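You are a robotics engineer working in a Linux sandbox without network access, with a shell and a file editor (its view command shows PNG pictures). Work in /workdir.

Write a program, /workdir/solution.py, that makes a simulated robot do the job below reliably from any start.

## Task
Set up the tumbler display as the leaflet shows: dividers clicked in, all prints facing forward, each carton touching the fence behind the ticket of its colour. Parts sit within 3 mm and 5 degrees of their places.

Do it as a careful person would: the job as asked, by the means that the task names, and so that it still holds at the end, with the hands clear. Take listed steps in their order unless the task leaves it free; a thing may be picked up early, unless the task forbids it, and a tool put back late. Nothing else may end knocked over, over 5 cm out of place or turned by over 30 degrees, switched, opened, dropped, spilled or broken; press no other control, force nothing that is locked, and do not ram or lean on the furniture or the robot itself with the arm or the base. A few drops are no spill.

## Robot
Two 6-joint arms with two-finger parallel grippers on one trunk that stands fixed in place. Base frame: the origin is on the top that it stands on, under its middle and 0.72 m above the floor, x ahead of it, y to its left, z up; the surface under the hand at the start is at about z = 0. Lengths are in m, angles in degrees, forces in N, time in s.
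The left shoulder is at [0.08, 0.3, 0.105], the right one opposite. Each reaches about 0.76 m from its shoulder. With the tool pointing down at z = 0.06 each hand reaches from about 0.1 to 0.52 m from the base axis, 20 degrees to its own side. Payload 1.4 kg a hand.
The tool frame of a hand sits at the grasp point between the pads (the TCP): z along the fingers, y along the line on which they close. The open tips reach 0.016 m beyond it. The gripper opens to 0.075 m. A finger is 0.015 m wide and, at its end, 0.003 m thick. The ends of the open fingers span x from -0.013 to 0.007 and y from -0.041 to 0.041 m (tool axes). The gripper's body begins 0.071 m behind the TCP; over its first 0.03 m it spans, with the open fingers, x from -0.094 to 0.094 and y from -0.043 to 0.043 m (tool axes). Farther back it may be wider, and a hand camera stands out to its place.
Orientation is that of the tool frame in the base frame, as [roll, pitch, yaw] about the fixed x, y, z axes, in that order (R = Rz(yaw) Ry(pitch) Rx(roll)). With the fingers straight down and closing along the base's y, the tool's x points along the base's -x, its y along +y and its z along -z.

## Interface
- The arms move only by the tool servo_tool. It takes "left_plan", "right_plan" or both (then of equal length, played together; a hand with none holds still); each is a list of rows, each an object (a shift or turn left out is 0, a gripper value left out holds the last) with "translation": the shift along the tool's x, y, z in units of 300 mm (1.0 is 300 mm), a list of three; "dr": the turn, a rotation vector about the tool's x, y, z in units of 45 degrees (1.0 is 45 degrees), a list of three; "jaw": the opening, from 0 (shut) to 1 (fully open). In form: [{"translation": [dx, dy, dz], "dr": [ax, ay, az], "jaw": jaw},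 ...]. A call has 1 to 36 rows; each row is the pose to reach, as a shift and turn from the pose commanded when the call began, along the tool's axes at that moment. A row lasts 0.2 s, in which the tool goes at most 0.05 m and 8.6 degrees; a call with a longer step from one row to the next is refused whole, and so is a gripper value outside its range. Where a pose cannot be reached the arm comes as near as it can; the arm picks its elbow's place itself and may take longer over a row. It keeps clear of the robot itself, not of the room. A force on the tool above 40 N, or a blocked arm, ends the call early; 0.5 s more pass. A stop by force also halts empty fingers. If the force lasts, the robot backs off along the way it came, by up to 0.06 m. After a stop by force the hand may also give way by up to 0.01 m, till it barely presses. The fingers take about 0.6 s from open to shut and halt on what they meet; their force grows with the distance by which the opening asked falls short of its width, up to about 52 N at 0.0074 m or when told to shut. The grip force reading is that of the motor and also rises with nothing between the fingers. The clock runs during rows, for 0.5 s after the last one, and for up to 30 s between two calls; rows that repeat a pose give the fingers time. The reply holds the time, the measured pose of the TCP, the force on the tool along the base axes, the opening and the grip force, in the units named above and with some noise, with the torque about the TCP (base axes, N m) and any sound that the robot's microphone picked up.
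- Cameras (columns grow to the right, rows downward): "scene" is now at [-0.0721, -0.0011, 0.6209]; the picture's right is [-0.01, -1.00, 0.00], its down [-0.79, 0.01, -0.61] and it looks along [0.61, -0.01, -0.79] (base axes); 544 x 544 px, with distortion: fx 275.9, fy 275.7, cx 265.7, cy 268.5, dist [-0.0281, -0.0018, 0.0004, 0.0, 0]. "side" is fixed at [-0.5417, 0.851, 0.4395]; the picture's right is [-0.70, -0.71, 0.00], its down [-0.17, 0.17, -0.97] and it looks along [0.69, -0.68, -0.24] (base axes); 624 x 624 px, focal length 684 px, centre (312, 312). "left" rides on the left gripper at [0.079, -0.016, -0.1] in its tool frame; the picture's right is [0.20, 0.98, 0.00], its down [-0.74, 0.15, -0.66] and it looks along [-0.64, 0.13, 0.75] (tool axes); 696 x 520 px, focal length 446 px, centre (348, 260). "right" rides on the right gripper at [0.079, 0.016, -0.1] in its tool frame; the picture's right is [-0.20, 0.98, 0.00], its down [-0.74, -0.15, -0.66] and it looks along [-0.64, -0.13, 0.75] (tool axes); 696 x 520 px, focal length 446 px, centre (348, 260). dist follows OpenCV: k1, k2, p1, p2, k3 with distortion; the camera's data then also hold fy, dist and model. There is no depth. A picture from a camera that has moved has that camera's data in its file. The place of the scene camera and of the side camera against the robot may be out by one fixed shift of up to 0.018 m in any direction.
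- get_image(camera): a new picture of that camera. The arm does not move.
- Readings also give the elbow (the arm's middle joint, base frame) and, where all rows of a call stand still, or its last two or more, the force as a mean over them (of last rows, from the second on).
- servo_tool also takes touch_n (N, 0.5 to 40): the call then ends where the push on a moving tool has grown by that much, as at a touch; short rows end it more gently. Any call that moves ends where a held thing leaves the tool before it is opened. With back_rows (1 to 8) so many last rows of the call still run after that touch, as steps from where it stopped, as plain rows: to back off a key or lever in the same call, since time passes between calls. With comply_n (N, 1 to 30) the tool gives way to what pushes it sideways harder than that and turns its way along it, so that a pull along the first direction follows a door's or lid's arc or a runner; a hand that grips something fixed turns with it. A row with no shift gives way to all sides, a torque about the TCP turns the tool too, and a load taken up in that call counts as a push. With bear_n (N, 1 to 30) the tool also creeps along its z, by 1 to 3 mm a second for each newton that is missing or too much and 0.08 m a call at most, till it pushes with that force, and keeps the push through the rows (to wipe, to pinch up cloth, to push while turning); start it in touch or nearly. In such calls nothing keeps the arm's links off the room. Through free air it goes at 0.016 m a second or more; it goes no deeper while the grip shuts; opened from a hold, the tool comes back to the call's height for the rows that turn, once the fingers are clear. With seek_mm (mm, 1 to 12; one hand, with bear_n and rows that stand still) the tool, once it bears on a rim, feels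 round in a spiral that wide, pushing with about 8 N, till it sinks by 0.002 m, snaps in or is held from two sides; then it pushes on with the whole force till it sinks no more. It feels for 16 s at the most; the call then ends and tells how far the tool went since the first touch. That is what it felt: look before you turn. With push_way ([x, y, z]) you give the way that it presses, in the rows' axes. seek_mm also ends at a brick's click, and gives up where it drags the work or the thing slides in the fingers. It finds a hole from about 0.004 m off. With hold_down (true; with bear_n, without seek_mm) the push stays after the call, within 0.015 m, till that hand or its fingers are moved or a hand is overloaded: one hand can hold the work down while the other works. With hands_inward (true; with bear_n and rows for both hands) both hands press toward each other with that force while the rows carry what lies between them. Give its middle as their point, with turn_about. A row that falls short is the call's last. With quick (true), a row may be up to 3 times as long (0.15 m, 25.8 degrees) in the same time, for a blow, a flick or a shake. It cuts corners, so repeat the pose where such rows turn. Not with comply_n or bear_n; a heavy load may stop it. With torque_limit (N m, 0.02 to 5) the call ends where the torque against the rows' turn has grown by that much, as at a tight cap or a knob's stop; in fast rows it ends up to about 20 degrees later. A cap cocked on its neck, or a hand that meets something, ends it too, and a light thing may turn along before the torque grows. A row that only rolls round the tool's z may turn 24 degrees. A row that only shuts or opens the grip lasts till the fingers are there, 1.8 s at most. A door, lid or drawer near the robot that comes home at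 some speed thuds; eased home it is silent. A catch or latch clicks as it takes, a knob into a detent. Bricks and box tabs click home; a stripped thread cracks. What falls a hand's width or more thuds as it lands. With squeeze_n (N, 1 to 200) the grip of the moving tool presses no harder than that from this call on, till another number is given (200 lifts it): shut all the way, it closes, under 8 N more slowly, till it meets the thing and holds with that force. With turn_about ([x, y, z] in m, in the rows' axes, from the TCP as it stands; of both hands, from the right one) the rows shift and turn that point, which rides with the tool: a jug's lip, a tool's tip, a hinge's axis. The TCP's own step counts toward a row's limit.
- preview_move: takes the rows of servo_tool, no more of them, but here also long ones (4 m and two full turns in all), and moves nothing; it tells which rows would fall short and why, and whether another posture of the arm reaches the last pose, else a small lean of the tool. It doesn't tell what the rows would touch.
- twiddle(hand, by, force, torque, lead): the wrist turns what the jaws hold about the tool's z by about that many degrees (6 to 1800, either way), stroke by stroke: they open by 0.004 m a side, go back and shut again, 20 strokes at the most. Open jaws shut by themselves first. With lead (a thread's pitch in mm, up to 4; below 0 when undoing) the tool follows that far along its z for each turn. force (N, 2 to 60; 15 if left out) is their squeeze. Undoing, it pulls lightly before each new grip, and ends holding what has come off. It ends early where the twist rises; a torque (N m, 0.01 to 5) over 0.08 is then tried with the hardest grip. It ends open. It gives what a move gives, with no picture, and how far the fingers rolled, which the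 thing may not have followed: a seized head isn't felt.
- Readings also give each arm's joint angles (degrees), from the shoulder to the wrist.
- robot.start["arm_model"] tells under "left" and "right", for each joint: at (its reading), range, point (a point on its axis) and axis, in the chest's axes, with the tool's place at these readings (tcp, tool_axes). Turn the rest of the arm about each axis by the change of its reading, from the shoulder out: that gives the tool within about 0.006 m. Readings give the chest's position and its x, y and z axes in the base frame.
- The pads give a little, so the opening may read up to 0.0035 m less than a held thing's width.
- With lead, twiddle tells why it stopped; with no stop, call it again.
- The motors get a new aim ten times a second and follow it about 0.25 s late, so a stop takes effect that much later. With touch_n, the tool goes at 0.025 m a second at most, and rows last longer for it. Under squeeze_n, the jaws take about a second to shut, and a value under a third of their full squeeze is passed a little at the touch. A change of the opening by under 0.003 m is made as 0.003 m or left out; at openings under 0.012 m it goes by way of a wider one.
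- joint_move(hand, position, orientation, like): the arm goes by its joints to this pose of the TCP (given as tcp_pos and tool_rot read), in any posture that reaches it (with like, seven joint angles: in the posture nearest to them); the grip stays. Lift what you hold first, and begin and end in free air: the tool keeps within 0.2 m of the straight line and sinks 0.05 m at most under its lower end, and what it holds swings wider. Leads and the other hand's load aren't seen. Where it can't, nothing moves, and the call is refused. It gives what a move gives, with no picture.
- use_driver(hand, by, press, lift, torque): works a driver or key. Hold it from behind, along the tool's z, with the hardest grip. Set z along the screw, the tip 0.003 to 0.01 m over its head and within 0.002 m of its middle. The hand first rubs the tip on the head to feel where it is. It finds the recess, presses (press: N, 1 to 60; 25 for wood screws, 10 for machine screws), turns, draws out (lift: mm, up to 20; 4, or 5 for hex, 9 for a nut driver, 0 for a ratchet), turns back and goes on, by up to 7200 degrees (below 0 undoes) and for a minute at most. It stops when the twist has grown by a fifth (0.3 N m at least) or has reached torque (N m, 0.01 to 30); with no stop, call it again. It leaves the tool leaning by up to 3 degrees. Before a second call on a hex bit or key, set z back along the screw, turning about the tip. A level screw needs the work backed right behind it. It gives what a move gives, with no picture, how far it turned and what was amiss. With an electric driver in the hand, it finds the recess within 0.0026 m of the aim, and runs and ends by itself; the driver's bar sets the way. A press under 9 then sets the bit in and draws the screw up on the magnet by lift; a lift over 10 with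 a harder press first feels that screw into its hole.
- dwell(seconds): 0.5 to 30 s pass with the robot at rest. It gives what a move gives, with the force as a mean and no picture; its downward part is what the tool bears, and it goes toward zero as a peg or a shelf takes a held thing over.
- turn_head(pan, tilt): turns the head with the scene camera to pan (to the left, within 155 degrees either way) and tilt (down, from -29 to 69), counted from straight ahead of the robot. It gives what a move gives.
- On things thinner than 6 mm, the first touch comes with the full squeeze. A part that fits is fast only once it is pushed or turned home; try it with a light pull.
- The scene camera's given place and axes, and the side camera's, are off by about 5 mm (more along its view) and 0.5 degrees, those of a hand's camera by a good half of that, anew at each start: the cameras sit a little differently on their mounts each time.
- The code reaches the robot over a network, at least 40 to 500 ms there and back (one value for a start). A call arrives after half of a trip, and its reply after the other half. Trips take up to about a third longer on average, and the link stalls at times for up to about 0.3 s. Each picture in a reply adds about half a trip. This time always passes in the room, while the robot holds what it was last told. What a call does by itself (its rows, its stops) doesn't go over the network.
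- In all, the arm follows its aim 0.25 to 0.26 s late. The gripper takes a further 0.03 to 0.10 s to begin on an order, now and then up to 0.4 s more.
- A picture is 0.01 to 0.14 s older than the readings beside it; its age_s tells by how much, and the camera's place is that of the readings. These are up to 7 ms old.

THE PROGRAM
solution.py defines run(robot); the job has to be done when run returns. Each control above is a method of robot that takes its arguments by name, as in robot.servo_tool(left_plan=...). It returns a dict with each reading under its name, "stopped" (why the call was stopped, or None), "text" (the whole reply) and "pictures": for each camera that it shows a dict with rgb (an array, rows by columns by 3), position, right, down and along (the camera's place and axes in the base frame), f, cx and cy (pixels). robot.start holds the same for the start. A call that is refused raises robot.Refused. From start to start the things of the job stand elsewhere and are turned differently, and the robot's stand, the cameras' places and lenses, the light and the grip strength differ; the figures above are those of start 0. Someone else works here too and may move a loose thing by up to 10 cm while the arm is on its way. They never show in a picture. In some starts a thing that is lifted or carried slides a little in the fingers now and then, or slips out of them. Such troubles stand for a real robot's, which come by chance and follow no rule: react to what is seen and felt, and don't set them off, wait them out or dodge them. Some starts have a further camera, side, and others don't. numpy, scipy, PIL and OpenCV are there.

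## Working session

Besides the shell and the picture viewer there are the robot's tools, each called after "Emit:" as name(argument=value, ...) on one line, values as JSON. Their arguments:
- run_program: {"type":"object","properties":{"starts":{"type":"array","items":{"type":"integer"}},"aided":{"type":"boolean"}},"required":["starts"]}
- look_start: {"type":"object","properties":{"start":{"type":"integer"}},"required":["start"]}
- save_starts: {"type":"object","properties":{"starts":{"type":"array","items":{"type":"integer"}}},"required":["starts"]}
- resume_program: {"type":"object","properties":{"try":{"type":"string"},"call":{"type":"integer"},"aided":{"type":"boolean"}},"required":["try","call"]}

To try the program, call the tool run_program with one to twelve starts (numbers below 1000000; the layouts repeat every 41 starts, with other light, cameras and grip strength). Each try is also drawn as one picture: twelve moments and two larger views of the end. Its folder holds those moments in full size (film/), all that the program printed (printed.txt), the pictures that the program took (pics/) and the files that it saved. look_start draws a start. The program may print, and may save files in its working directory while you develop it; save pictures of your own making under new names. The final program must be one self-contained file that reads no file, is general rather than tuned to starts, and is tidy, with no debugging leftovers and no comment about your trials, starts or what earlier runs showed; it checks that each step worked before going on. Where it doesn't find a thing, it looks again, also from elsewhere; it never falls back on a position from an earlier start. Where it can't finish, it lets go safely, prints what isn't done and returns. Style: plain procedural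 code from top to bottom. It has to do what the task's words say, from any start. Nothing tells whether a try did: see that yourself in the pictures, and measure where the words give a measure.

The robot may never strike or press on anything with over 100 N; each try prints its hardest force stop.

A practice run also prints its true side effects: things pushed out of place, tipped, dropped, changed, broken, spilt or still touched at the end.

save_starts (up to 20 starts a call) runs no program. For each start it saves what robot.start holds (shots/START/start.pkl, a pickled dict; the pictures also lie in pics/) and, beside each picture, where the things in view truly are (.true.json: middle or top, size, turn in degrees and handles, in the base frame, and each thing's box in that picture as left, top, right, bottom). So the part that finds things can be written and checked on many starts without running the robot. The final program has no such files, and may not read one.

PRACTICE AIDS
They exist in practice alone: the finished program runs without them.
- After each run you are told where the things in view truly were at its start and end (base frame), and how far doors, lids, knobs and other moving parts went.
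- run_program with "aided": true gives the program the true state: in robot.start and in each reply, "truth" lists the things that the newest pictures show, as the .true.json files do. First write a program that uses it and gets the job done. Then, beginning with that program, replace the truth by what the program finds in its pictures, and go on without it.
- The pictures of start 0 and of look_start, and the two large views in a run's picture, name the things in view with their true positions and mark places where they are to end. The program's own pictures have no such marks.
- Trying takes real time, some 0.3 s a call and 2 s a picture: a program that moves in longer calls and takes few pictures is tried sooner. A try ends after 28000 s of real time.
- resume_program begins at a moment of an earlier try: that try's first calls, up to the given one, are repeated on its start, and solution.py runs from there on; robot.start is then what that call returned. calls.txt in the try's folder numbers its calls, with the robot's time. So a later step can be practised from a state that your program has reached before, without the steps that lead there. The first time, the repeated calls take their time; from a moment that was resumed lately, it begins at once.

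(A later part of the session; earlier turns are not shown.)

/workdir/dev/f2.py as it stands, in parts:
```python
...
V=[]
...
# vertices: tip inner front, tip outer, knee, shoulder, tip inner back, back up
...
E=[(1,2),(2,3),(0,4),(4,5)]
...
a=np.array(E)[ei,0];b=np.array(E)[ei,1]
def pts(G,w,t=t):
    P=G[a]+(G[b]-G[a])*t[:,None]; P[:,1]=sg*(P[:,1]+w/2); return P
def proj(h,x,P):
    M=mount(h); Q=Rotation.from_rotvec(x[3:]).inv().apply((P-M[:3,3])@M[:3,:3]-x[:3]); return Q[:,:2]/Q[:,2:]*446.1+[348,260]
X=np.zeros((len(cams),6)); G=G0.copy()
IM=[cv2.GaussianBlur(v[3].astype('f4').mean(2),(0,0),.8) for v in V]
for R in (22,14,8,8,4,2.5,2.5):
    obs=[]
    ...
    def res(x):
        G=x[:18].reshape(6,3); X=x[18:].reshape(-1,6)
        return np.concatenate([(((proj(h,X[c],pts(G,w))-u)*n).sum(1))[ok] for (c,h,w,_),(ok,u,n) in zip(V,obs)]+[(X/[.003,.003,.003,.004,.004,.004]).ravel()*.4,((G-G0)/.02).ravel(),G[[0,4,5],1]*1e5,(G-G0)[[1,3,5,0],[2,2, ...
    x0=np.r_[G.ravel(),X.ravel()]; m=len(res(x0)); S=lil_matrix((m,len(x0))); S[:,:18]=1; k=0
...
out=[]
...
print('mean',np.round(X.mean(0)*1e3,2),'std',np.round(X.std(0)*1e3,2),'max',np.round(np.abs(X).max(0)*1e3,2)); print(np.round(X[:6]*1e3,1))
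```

```bash
cd /workdir/dev; python3 - <<'E'
s=open('f2.py').read()
s=s.replace("G0=np.array([(7,0,16),(6,2.5,16),(7,7,-8),(7,24,-48),(-4,0,16),(-45,0,-45)])/1e3","G0=np.array([(5,0,14),(6.3,3,14),(6.3,7.8,-12),(6.5,22.5,-48),(-3,0,14),(-42,0,-35)])/1e3")
s=s.replace("G[[0,4,5],1]*1e4]","G[[0,4,5],1]*1e5,(G-G0)[[1,3,5,0],[2,2,2,0]]*1e5]").replace("for R in (22,14,8,4,2.5,2.5)","for R in (22,14,8,8,4,2.5,2.5)")
s=s.replace("print('mean'","""
out=[]
for k in (0,5,6,10,13,16):
    c,h,w,im=V[k]; im=cv2.resize((255*(im[...,::-1]/255.)**.5).astype('u1'),None,fx=3,fy=3,interpolation=cv2.INTER_CUBIC); uv=proj(h,X[c],pts(G,w))
    for u in uv: cv2.circle(im,tuple(((u*3+1)*16).astype(int)),20,(0,0,255),-1,cv2.LINE_AA,4)
    out.append(im[450:950,480:1620])
cv2.imwrite('../pics/a.png',cv2.resize(np.vstack([np.hstack(out[i:i+2]) for i in (0,2,4)]),None,fx=.7,fy=.7,interpolation=cv2.INTER_AREA))
print('mean'""")
open('f2.py','w').write(s)
E
time python3 f2.py
```

```text
[array([ 5.4, 37.5,  9.5]), array([-5.7, 37.5,  9.5]), array([-17.5,  37.5,  -3.1]), array([-45.1,  37.5, -41.9]), array([  9.8,  37.5, -60.4])]
[array([ 7. , 38.7,  7.7]), array([  7. ,  43.7, -19.1]), array([  7. ,  58.3, -55.5]), array([  7. , -38.8,   7.1]), array([  7. , -43.3, -17.8]), array([  7. , -59.5, -56.8])]
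22 7115 0.28999180996152546 [[5.0, 0.0, 18.2], [5.8, 3.4, 14.0], [6.5, 7.3, -10.2], [7.3, 22.2, -48.0], [-6.9, -0.0, 18.3], [-46.6, 0.2, -35.0]]
14 7086 0.20025727750203062 [[5.0, 0.0, 15.5], [6.0, 3.1, 14.0], [6.6, 7.4, -12.4], [7.1, 21.8, -48.0], [-6.8, -0.0, 15.4], [-46.1, 0.9, -35.0]]
8 6952 0.14013454115229412 [[5.0, 0.0, 14.5], [6.1, 2.9, 14.0], [6.5, 7.4, -13.1], [6.8, 21.7, -48.0], [-6.8, -0.0, 14.3], [-46.3, 1.1, -35.0]]
8 6940 0.1330422046913225 [[5.0, 0.0, 14.2], [6.2, 2.8, 14.0], [6.5, 7.4, -13.3], [6.9, 21.6, -48.0], [-6.7, -0.0, 14.0], [-46.0, 1.1, -35.0]]
4 6875 0.11031978973390721 [[5.0, 0.0, 14.2], [6.2, 2.8, 14.0], [6.5, 7.5, -13.1], [6.7, 21.8, -48.0], [-6.7, -0.0, 14.0], [-46.6, 1.3, -35.0]]
2.5 6830 0.10123603099797665 [[5.0, 0.0, 14.2], [6.3, 2.8, 14.0], [6.5, 7.5, -13.1], [6.7, 21.8, -48.0], [-6.7, -0.0, 14.0], [-46.7, 1.3, -35.0]]
2.5 6822 0.0991804304585022 [[5.0, 0.0, 14.2], [6.3, 2.8, 14.0], [6.5, 7.5, -13.1], [6.7, 21.8, -48.0], [-6.7, -0.0, 14.0], [-46.7, 1.4, -35.0]]
mean [ 0.19  0.66 -1.   -0.16  0.32 -0.28] std [ 2.53  1.82  3.5   5.46 11.61  4.61] max [14.5   6.78  9.08 35.65 87.46 20.34]
[[-0.  -3.  -0.  -2.  -2.4 -1. ]
 [-0.6  0.9  1.3  3.   6.5  2.7]
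 [ 2.   1.1  1.6  8.4 -4.  -7.7]
 [ 1.1  1.2 -4.6 -2.5  2.2  0.5]
 [ 0.8 -2.   0.1 -6.6 -1.6  2.4]
 [-4.  -2.2 -4.4  2.1  9.6 -0.7]]
real	0m51.602s
user	0m50.966s
sys	0m0.699s
```

View /workdir/pics/a.png

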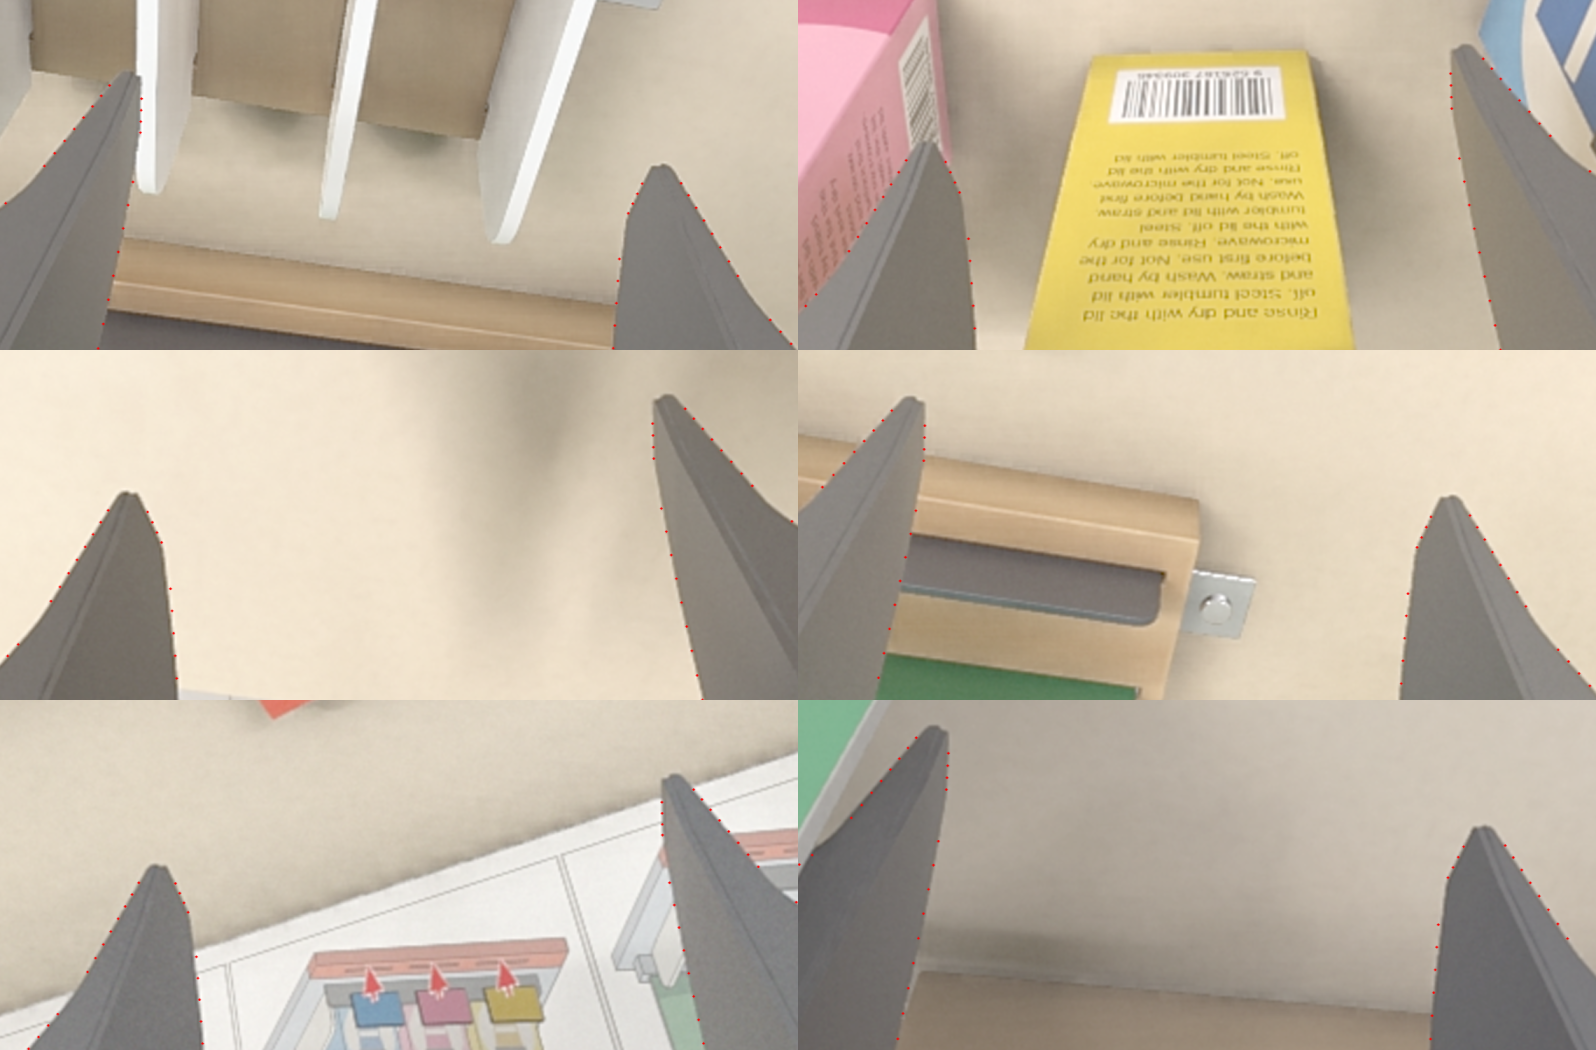

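```bash
cd /workdir; ls; ls dev runs; cat dev/kin.py
```

```text
dev
pics
runs
shots
solution.py
start0
tab.py
dev:
chk.py
ex1.py
ex2.py
ex3.py
ex4.py
explib.py
f1.py
f2.py
g1.py
g2.py
g3.py
kin.py
kin0.py
mont.py
study.py
study2.py
t1.py

runs:
003_start12
005_start0
006_start0
007_start0
008_start0
import numpy as np
from scipy.spatial.transform import Rotation
HANDS=('left','right')
UPPER,FORE,WRIST,BEND=0.264,0.25224,0.0745,0.24005
TOOL=np.array([0.044,0.0,0.1657])
BASE={'left':np.array([0.06,0.3,0.105]),'right':np.array([0.06,-0.3,0.105])}
LOW=np.radians([-148,-88,22,-88,-80,-118]);HIGH=np.radians([148,118,175,88,80,118])
def turn(axis,a):
    a=np.asarray(a,float); T=np.zeros(a.shape+(4,4)); i,j=(axis+1)%3,(axis+2)%3
    T[...,axis,axis]=T[...,3,3]=1; T[...,i,i]=T[...,j,j]=np.cos(a); T[...,j,i]=np.sin(a); T[...,i,j]=-np.sin(a)
    return T
def shift(x=0,y=0,z=0):
    p=np.stack(np.broadcast_arrays(x,y,z),-1); T=np.zeros(p.shape[:-1]+(4,4))+np.eye(4); T[...,:3,3]=p
    return T
def place(x,y,yaw,z=0): return shift(x,y,z)@turn(2,yaw)
inv=np.linalg.inv
def carry(T,P): return P@np.swapaxes(T[...,:3,:3],-1,-2)+T[...,None,:3,3]
def links(h,q):
    q=np.moveaxis(np.asarray(q,float),-1,0)
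    a=shift(*BASE[h])@turn(2,q[0])@shift(0.02)@turn(1,q[1])
    b=a@shift(z=UPPER)@turn(1,q[2]-BEND)
    c=b@shift(z=FORE)@turn(1,q[3]+BEND)@shift(z=WRIST)
    return a,b,c,c@turn(0,q[4])@turn(2,q[5])@shift(*TOOL)
def fk(h,q): return links(h,q)[3]
def ik(h,T):
    R=T[...,:3,:3]; w=T[...,:3,3]-R@TOOL-BASE[h]
    a1=np.arctan2(w[...,1],w[...,0]); M=turn(2,-a1)[...,:3,:3]@R
    c=np.arctan2(M[...,0,2],M[...,2,2])%(2*np.pi)
    r=np.hypot(w[...,0],w[...,1])-0.02-WRIST*np.sin(c); z=w[...,2]-WRIST*np.cos(c)
    e=np.arccos(np.clip((r*r+z*z-UPPER**2-FORE**2)/(2*UPPER*FORE),-1,1))
    a2=np.arctan2(r,z)-np.arctan2(FORE*np.sin(e),UPPER+FORE*np.cos(e))
    return np.stack([a1,a2,e+BEND,c-a2-e-BEND,-np.arcsin(np.clip(M[...,1,2],-1,1)),np.arctan2(M[...,1,0],M[...,1,1])],-1)
def slack(q): return np.degrees(np.minimum(q-LOW,HIGH-q).min(-1))
def hand_balls(h,w):
    s=-1 if h=='left' else 1
    F=[(1,0,11,5),(1,1,0,6),(-8,1,0,5),(0,2,-15,8),(-16,2,-15,8),(-3,6,-32,11),(-27,6,-32,11),(-6,11,-52,14),(-30,11,-52,14),(-48,11,-55,14)]
    B=[(x,k*(y+500*w),z,r) for x,y,z,r in F for k in (-1,1)]
    B+=[(x,y,-81,21) for x in (-11,-44,-77) for y in (-28,0,28)]+[(-44,0,z,32) for z in (-115,-145,-175,-195)]
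    B+=[(88,18*s,-113,21),(58,14*s,-117,12),(34,10*s,-119,12),(8,6*s,-120,12)]
    return np.array(B)/1000
ARM=[np.array(b)/1000 for b in ([(0,0,z,48) for z in (70,130,190)]+[(0,0,264,62)],[(-40,0,50,50),(-32,0,105,40),(-22,0,155,40),(-11,0,205,40),(0,0,252,48)],[(-50,0,0,38),(-72,0,0,36),(-45,0,-45,30)])]
def balls(h,q,w):
    parts=ARM+[hand_balls(h,w)]
    return np.concatenate([carry(T,b[:,:3]) for T,b in zip(links(h,q),parts)],-2),np.concatenate([b[:,3] for b in parts])
def box(T,size,at=(0,0,0)): return inv(T@shift(*at)),np.array(size)/2
def gap(P,r,boxes):
    out=np.full(P.shape[:-2],1.0)
    for Ti,half in boxes:
        d=np.abs(P@Ti[:3,:3].T+Ti[:3,3])-half
        out=np.minimum(out,(np.linalg.norm(np.maximum(d,0),axis=-1)+np.minimum(d.max(-1),0)-r).min(-1))
    return out
```

```bash
cd /workdir; cat dev/explib.py; cat dev/study2.py; cat dev/g2.py
```

```text
import pickle,time
LO=np.radians([-148,-88,2,-88,-88,-118]);HI=np.radians([148,118,175,88,88,118])
CAM={'left':(np.array([0.079,-0.016,-0.1]),np.array([[0.20,0.98,0],[-0.74,0.15,-0.66],[-0.64,0.13,0.75]]).T),
     'right':(np.array([0.079,0.016,-0.1]),np.array([[-0.20,0.98,0],[-0.74,-0.15,-0.66],[-0.64,-0.13,0.75]]).T)}
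ST={}
LOG=[]
def meas(r,h): return fk(h,joints(h,r[h+'_joint angles']))
def show(r,h,tag=''):
    T=meas(r,h); C=ST[h]
    print(tag,h,'t',r['time'],'p',np.round(T[:3,3],4),'err mm',np.round((T[:3,3]-C[:3,3])*1e3,1),'deg',np.round(np.degrees(Rot.from_matrix(T[:3,:3]@C[:3,:3].T).as_rotvec()),1),'F',r[h+'_contact_force'],'w',r[h+'_gripper_width'],r['stopped'],list(r.get('pictures',{})))
def row(C,T):
    D=np.linalg.inv(C)@T
    return {'translation':list(D[:3,3]/0.3),'dr':list(np.degrees(Rot.from_matrix(D[:3,:3]).as_rotvec())/45)}
def play(robot,h,poses,jaw=None,**kw):
    for i in range(0,len(poses),36):
        rows=[row(ST[h],T) for T in poses[i:i+36]]
        if jaw is not None:
            for x in rows: x['jaw']=jaw
        r=robot.servo_tool(**{h+'_plan':rows},**kw)
        ST[h]=poses[i:i+36][-1]
    return r
def line(A,B,step=0.03,ang=6):
    v=Rot.from_matrix(A[:3,:3].T@B[:3,:3]).as_rotvec()
    n=int(max(1,np.ceil(np.linalg.norm(B[:3,3]-A[:3,3])/step),np.ceil(np.degrees(np.linalg.norm(v))/ang)))
    return [pose(A[:3,:3]@Rot.from_rotvec(v*k/n).as_matrix(),A[:3,3]+(B[:3,3]-A[:3,3])*k/n) for k in range(1,n+1)]
def jline(h,A,B):
    a,b=ik(h,A),ik(h,B)
    assert b is not None and (b>LO).all() and (b<HI).all(),(b if b is None else np.degrees(b))
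    n=int(max(1,np.ceil(np.degrees(np.abs(b-a).sum())/6)))
    return [fk(h,a+(b-a)*k/n) for k in range(1,n+1)]
def tool(p,az,tilt,roll,side=0):
    return pose(rz(np.radians(az))@ry(np.radians(180-tilt))@rx(np.radians(side))@rz(np.radians(roll)),p)
def aimed(h,target,dist,tilt,roll,side=0):
    az=np.degrees(np.arctan2(target[1]-BASE[h][1],target[0]-BASE[h][0]))
    T=tool((0,0,0),az,tilt,roll,side); R=T[:3,:3]
    T[:3,3]=np.array(target)-R@CAM[h][1][:,2]*dist-R@CAM[h][0]
    return T
def snap(robot,cam,tag):
    t=time.time(); r=robot.get_image(camera=cam)
    p=r['pictures'][cam]
    LOG.append((tag,cam,{k:(np.array(v) if k=='rgb' else v) for k,v in p.items()},{k:v for k,v in r.items() if k!='pictures'}))
    from PIL import Image
    Image.fromarray(np.array(p['rgb'])).save(f'my_{tag}.png')
    return r
from study import *
import study
GR['ticket']=np.array([turn(2,f)@shift(0,0,0.019-0.009)@turn(1,np.pi-a)@shift(z=-.013) for f in (0,np.pi) for a in np.radians(np.arange(-60,61,10))])
def okd(T,kind,obs,up,w):
    G=T@GR[kind]; S=np.stack([G,shift(z=up)@G,G@shift(z=-.035)]); b=hand_balls('right',w)
    g=gap(carry(S,b[:,:3]),b[:,3],obs).min(0)
    return S,g>0.002
D=np.eye(4)
dk=[FIX[0],box(D,(.25,.172,.018),(0,0,.009)),box(D,(.224,.012,.038),(0,.072,.019))]
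Hd=D@shift(0,.072,.101);Dv=[D@place(x,.008,np.pi/2,.034) for x in (-.099,-.033,.033,.099)];Fe=D@shift(0,-.052,.024)
Ca=[D@shift(x,-.0225,.0805) for x in (-.066,0,.066)];Tk=[D@shift(x,-.075,.04)@turn(0,.35)@shift(z=-.012) for x in (-.066,0,.066)]
hb=[box(Hd,SIZE['header'])];db=[box(d,SIZE['divider']) for d in Dv];cb=[box(c,SIZE['carton']) for c in Ca];fb=[box(Fe,SIZE['fence'])]
J=[('header',0,[okd(Hd,'header',dk,.045,.02)])]+[('divider',j,[okd(Dv[j]@turn(2,f),'divider',dk+hb+db[:j]+db[j+1:],.025,.02) for f in (0,np.pi)]) for j in range(4)]
J+=[('fence',0,[okd(Fe@turn(2,f),'fence',dk+hb+db,.025,.02) for f in (0,np.pi)])]+[('carton',j,[okd(Ca[j],'carton',dk+hb+db+fb+cb[:j]+cb[j+1:],.035,.066)]) for j in range(3)]+[('ticket',j,[okd(Tk[j],'ticket',dk+hb+db+fb+cb,.015,.008)]) for j in range(3)]
for k,j,v in J:
    if k=='ticket': print(k,j,v[0][1].astype(int))
X=np.array([(x,y,a) for x in np.arange(.2,.46,.03) for y in np.arange(-.3,.25,.04) for a in np.radians(np.arange(-180,180,15))])
DD=place(X[:,0],X[:,1],X[:,2])
PUT={(h,k,j):np.max([np.where(m,slack(ik(h,DD[:,None,None]@S)).min(1),-99) for S,m in v],0) for h in HANDS for k,j,v in J}
def ok2(h,T,kind,obs,up):
    G=T@GR[kind]
    S=np.stack([G,shift(z=up)@G,G@shift(z=-.035)]); q=ik(h,S); m=slack(q).min(0)
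    P,r=balls(h,q,{'carton':.07,'ticket':.02}.get(kind,.02)); g=gap(P,r,obs).min(0); return np.where(g>0.002,m,-1)
study.ok=ok2
rim=np.array([(x,y,.012) for x in np.linspace(-.125,.125,11) for y in np.linspace(-.086,.086,8)])
for s in range(41):
    o=truth(s);R,base,B=picks(o); D=o['display deck'][0]
    free=gap(carry(DD,rim),0,base[1:]+B['c']+[box(shift(.06,y,0),(.075,.2,.1)) for y in (-.3,.3)])>0.012
    M={}
    for k,j,v in J:
        M[k,j]=np.max([(np.minimum(PUT[h,k,j],np.min([R[h,k,i] for i in (1,2)],0) if k=='divider' else R[h,k,j]) if k!='carton' else PUT[h,k,j]).max(1) for h in HANDS],0)
    tot=np.where(free,np.min(list(M.values()),0),-99); i=tot.argmax()
    D0=D@shift(z=-.019); fixed=[int(max(np.where(m,slack(ik(h,D0@S)).min(0),-99).max() for S,m in v for h in HANDS)) for k,j,v in J]
    print(s,'FIXED',min(fixed),fixed,end=' ')
    print(np.round(D[:2,3],2),round(np.degrees(np.arctan2(D[1,0],D[0,0]))),'best',np.round(X[i,:2],2),round(np.degrees(X[i,2])),[int(m[i]) for m in M.values()],(tot>8).sum(),'yaws',np.round(np.degrees(X[tot>8,2])).astype(int)[np.argsort(np.abs((X[tot>8,2]-np.arctan2(D[1,0],D[0,0])+np.pi)%(2*np.pi)-np.pi))[:1]])
from kin0 import *
import pickle,cv2
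from scipy.optimize import least_squares
from scipy.ndimage import map_coordinates
L={t:(p,r) for t,c,p,r in pickle.load(open('../runs/005_start0/log.pkl','rb'))}
K=np.array([[446.1,0,348],[0,446.1,260],[0,0,1.]])
G=dict(h=16,yr=-63,fy=-49,fl=106,fw=2.2,dy0=-26,dy1=56,dw=2.6,dx0=33,dx1=99,ty=-73,tw=2.2,tl=25,tx=66,hy=73,hw=2.7,hl=106,ry0=67,ry1=79,rl=111,rh=38)
names=list(G)
def edges(g):
    E=[]
    def slot(x0,x1,y0,y1,z):
        c=[(x0,y0,z),(x1,y0,z),(x1,y1,z),(x0,y1,z)]
        for i in range(4): E.append((c[i],c[(i+1)%4],(-1,-1,-1)))
    h=g['h']
    slot(-g['fl'],g['fl'],g['fy']-g['fw'],g['fy']+g['fw'],h)
    for x in (-g['dx1'],-g['dx0'],g['dx0'],g['dx1']): slot(x-g['dw'],x+g['dw'],g['dy0'],g['dy1'],h)
    for x in (-g['tx'],0,g['tx']): slot(x-g['tl'],x+g['tl'],g['ty']-g['tw'],g['ty']+g['tw'],h)
    slot(-g['hl'],g['hl'],g['hy']-g['hw'],g['hy']+g['hw'],g['rh'])
    E.append(((-125,g['yr'],h),(125,g['yr'],h),(-1,0.5,1)))
    for z in (h,0):
      c=[(-125,g['yr'],z),(-125,-86,z),(125,-86,z),(125,g['yr'],z),(125,86,z),(-125,86,z)]
      for i in range(6): E.append((c[i],c[(i+1)%6],(0,0,0)))
    c=[(-g['rl'],g['ry0'],g['rh']),(g['rl'],g['ry0'],g['rh']),(g['rl'],g['ry1'],g['rh']),(-g['rl'],g['ry1'],g['rh'])]
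    for i in range(4): E.append((c[i],c[(i+1)%4],(0,0,0)))
    E.append(((-g['rl'],g['ry0'],h),(g['rl'],g['ry0'],h),(0,0,0)))
    return np.array([e[0] for e in E],float),np.array([e[1] for e in E],float),np.array([e[2] for e in E],float)
def proj(v,P):
    Q=Rot.from_rotvec(v[:3]).apply(P)+v[3:]; return Q[:,:2]/Q[:,2:]*446.1+[348,260]
def hidden(v,P,g):
    c=-Rot.from_rotvec(v[:3]).inv().apply(v[3:]); out=np.zeros(len(P),bool)
    for lo,hi in (((-125,-86,0),(125,86,g['h'])),((-g['rl'],g['ry0'],0),(g['rl'],g['ry1'],g['rh']))):
        d=c-P; a=(np.array(lo)+.1-P)/d; b=(np.array(hi)-.1-P)/d
        t0=np.minimum(a,b).max(1); t1=np.maximum(a,b).min(1); out|=(t0<t1)&(t1>0)
    return out
pts={'deck0':[((246,82),(125,-86,16)),((138,257),(125,86,16)),((546,283),(-125,-86,16)),((248,149),(106,-49,16)),((332,226),(33,-26,16)),((271,282),(33,56,16)),((396,369),(-111,67,38))],
'deck1':[((196,23),(125,-63,16)),((72,266),(125,86,16)),((594,270),(-125,-86,16)),((223,74),(106,-49,16)),((215,118),(99,-26,16)),((144,240),(99,56,16)),((416,433),(-111,67,38))],
'deck2':[((124,26),(106,-49,16)),((116,87),(99,-26,16)),((28,249),(99,56,16)),((614,316),(-125,-86,16)),((396,290),(-33,-26,16)),((290,390),(-33,56,16))],
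'deck3':[((52,186),(106,-49,16)),((215,169),(33,-26,16)),((307,320),(33,56,16)),((371,102),(-33,-26,16)),((620,240),(-99,56,16)),((197,412),(106,73,38)),((671,319),(-106,73,38))],
'deck4':[((297,205),(33,56,16)),((495,198),(33,-26,16)),((299,414),(-99,56,16)),((436,398),(-99,-26,16)),((548,15),(99,-26,16)),((255,460),(-106,73,38)),((297,329),(-33,56,16))]}
V={}
for k,p in pts.items():
    ok,r,t=cv2.solvePnP(np.array([b for a,b in p],float),np.array([a for a,b in p],float),K,None,flags=cv2.SOLVEPNP_SQPNP); V[k]=np.r_[r.ravel(),t.ravel()]
st=np.array([L[k][0]['rgb'] for k in L if k[:4] in('deck','rack')]).max((0,3))
mask=cv2.dilate(cv2.morphologyEx((st<125).astype('u1'),cv2.MORPH_OPEN,np.ones((3,3))),np.ones((9,9)))
g=dict(G)
for it,R in enumerate((7,6,5,4,3,2,2)):
    A,B,W=edges(g); obs=[]
    ei=np.concatenate([[i]*max(2,int(np.linalg.norm(B[i]-A[i])/3)) for i in range(len(A))]); 
    tt=np.concatenate([(np.arange(n)+1)/(n+1) for n in np.bincount(ei)])
    for k,v in V.items():
        im=cv2.GaussianBlur(L[k][0]['rgb'].astype('f4'),(0,0),0.7)
        P=A[ei]+(B-A)[ei]*tt[:,None]; uv=proj(v,P); d=(B-A)[ei]; d/=np.linalg.norm(d,axis=1)[:,None]
        t=proj(v,P+d)-uv; n=np.c_[t[:,1],-t[:,0]]; n/=np.linalg.norm(n,axis=1)[:,None]
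        s=np.arange(-R-1,R+1.01,0.25); X=uv[:,None]+s[None,:,None]*n[:,None]
        I=np.stack([map_coordinates(im[...,c],[X[...,1],X[...,0]],order=1) for c in range(3)],-1)
        gr=I[:,8:]-I[:,:-8]; s=s[4:-4]
        r=np.where(np.abs(W[ei]).sum(1)[:,None]>0,(gr*W[ei][:,None]).sum(-1),np.linalg.norm(gr,axis=-1))
        j=r.argmax(1); m=r.max(1); w=np.clip(r-0.7*m[:,None],0,None)*(np.abs(s-s[j][:,None])<1.6); off=(w*s).sum(1)/(w.sum(1)+1e-9)
        ok=(m>25)&(j>0)&(j<len(s)-1)&~hidden(v,P,g)&(uv>8).all(1)&(uv<[688,512]).all(1)
        ok[ok]&=mask[uv[ok,1].astype(int),uv[ok,0].astype(int)]==0
        obs.append((ei[ok],tt[ok],(uv+off[:,None]*n)[ok],n[ok]))
    def res(x):
        g=dict(zip(names,x[30:])); A,B,W=edges(g)
        return np.concatenate([((proj(x[6*i:6*i+6],A[e]+(B-A)[e]*t[:,None])-u)*n).sum(1) for i,(e,t,u,n) in enumerate(obs)]+[(x[30:]-np.array([G[n] for n in names]))*.05])
    r=least_squares(res,np.r_[np.concatenate(list(V.values())),[g[n] for n in names]],loss='soft_l1',f_scale=R/10,x_scale='jac')
    g=dict(zip(names,r.x[30:])); V={k:r.x[6*i:6*i+6] for i,k in enumerate(V)}
    print(R,len(r.fun),np.median(np.abs(r.fun)),np.round(r.x[30:],1).tolist())
print({k:round(float(v),2) for k,v in g.items()})
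D=pose(rz(np.radians(-168)),(0.279,0.031,0))
for k,v in V.items():
    p=L[k][0]; C=D@np.linalg.inv(pose(Rot.from_rotvec(v[:3]).as_matrix(),v[3:]/1000)); C0=pose(np.c_[p['right'],p['down'],p['along']],p['position'])
    print(k,np.round((C[:3,3]-C0[:3,3])*1000,1),np.round(np.degrees(Rot.from_matrix(C[:3,:3]@C0[:3,:3].T).as_rotvec()),2))
    im=cv2.resize(L[k][0]['rgb'][...,::-1],None,fx=2,fy=2); A,B,W=edges(g)
    for a,b in zip(proj(v,A),proj(v,B)): cv2.line(im,tuple(((a*2+.5)*16).astype(int)),tuple(((b*2+.5)*16).astype(int)),(0,255,0),1,cv2.LINE_AA,4)
    cv2.imwrite(f'../pics/fit_{k}.png',im)
```

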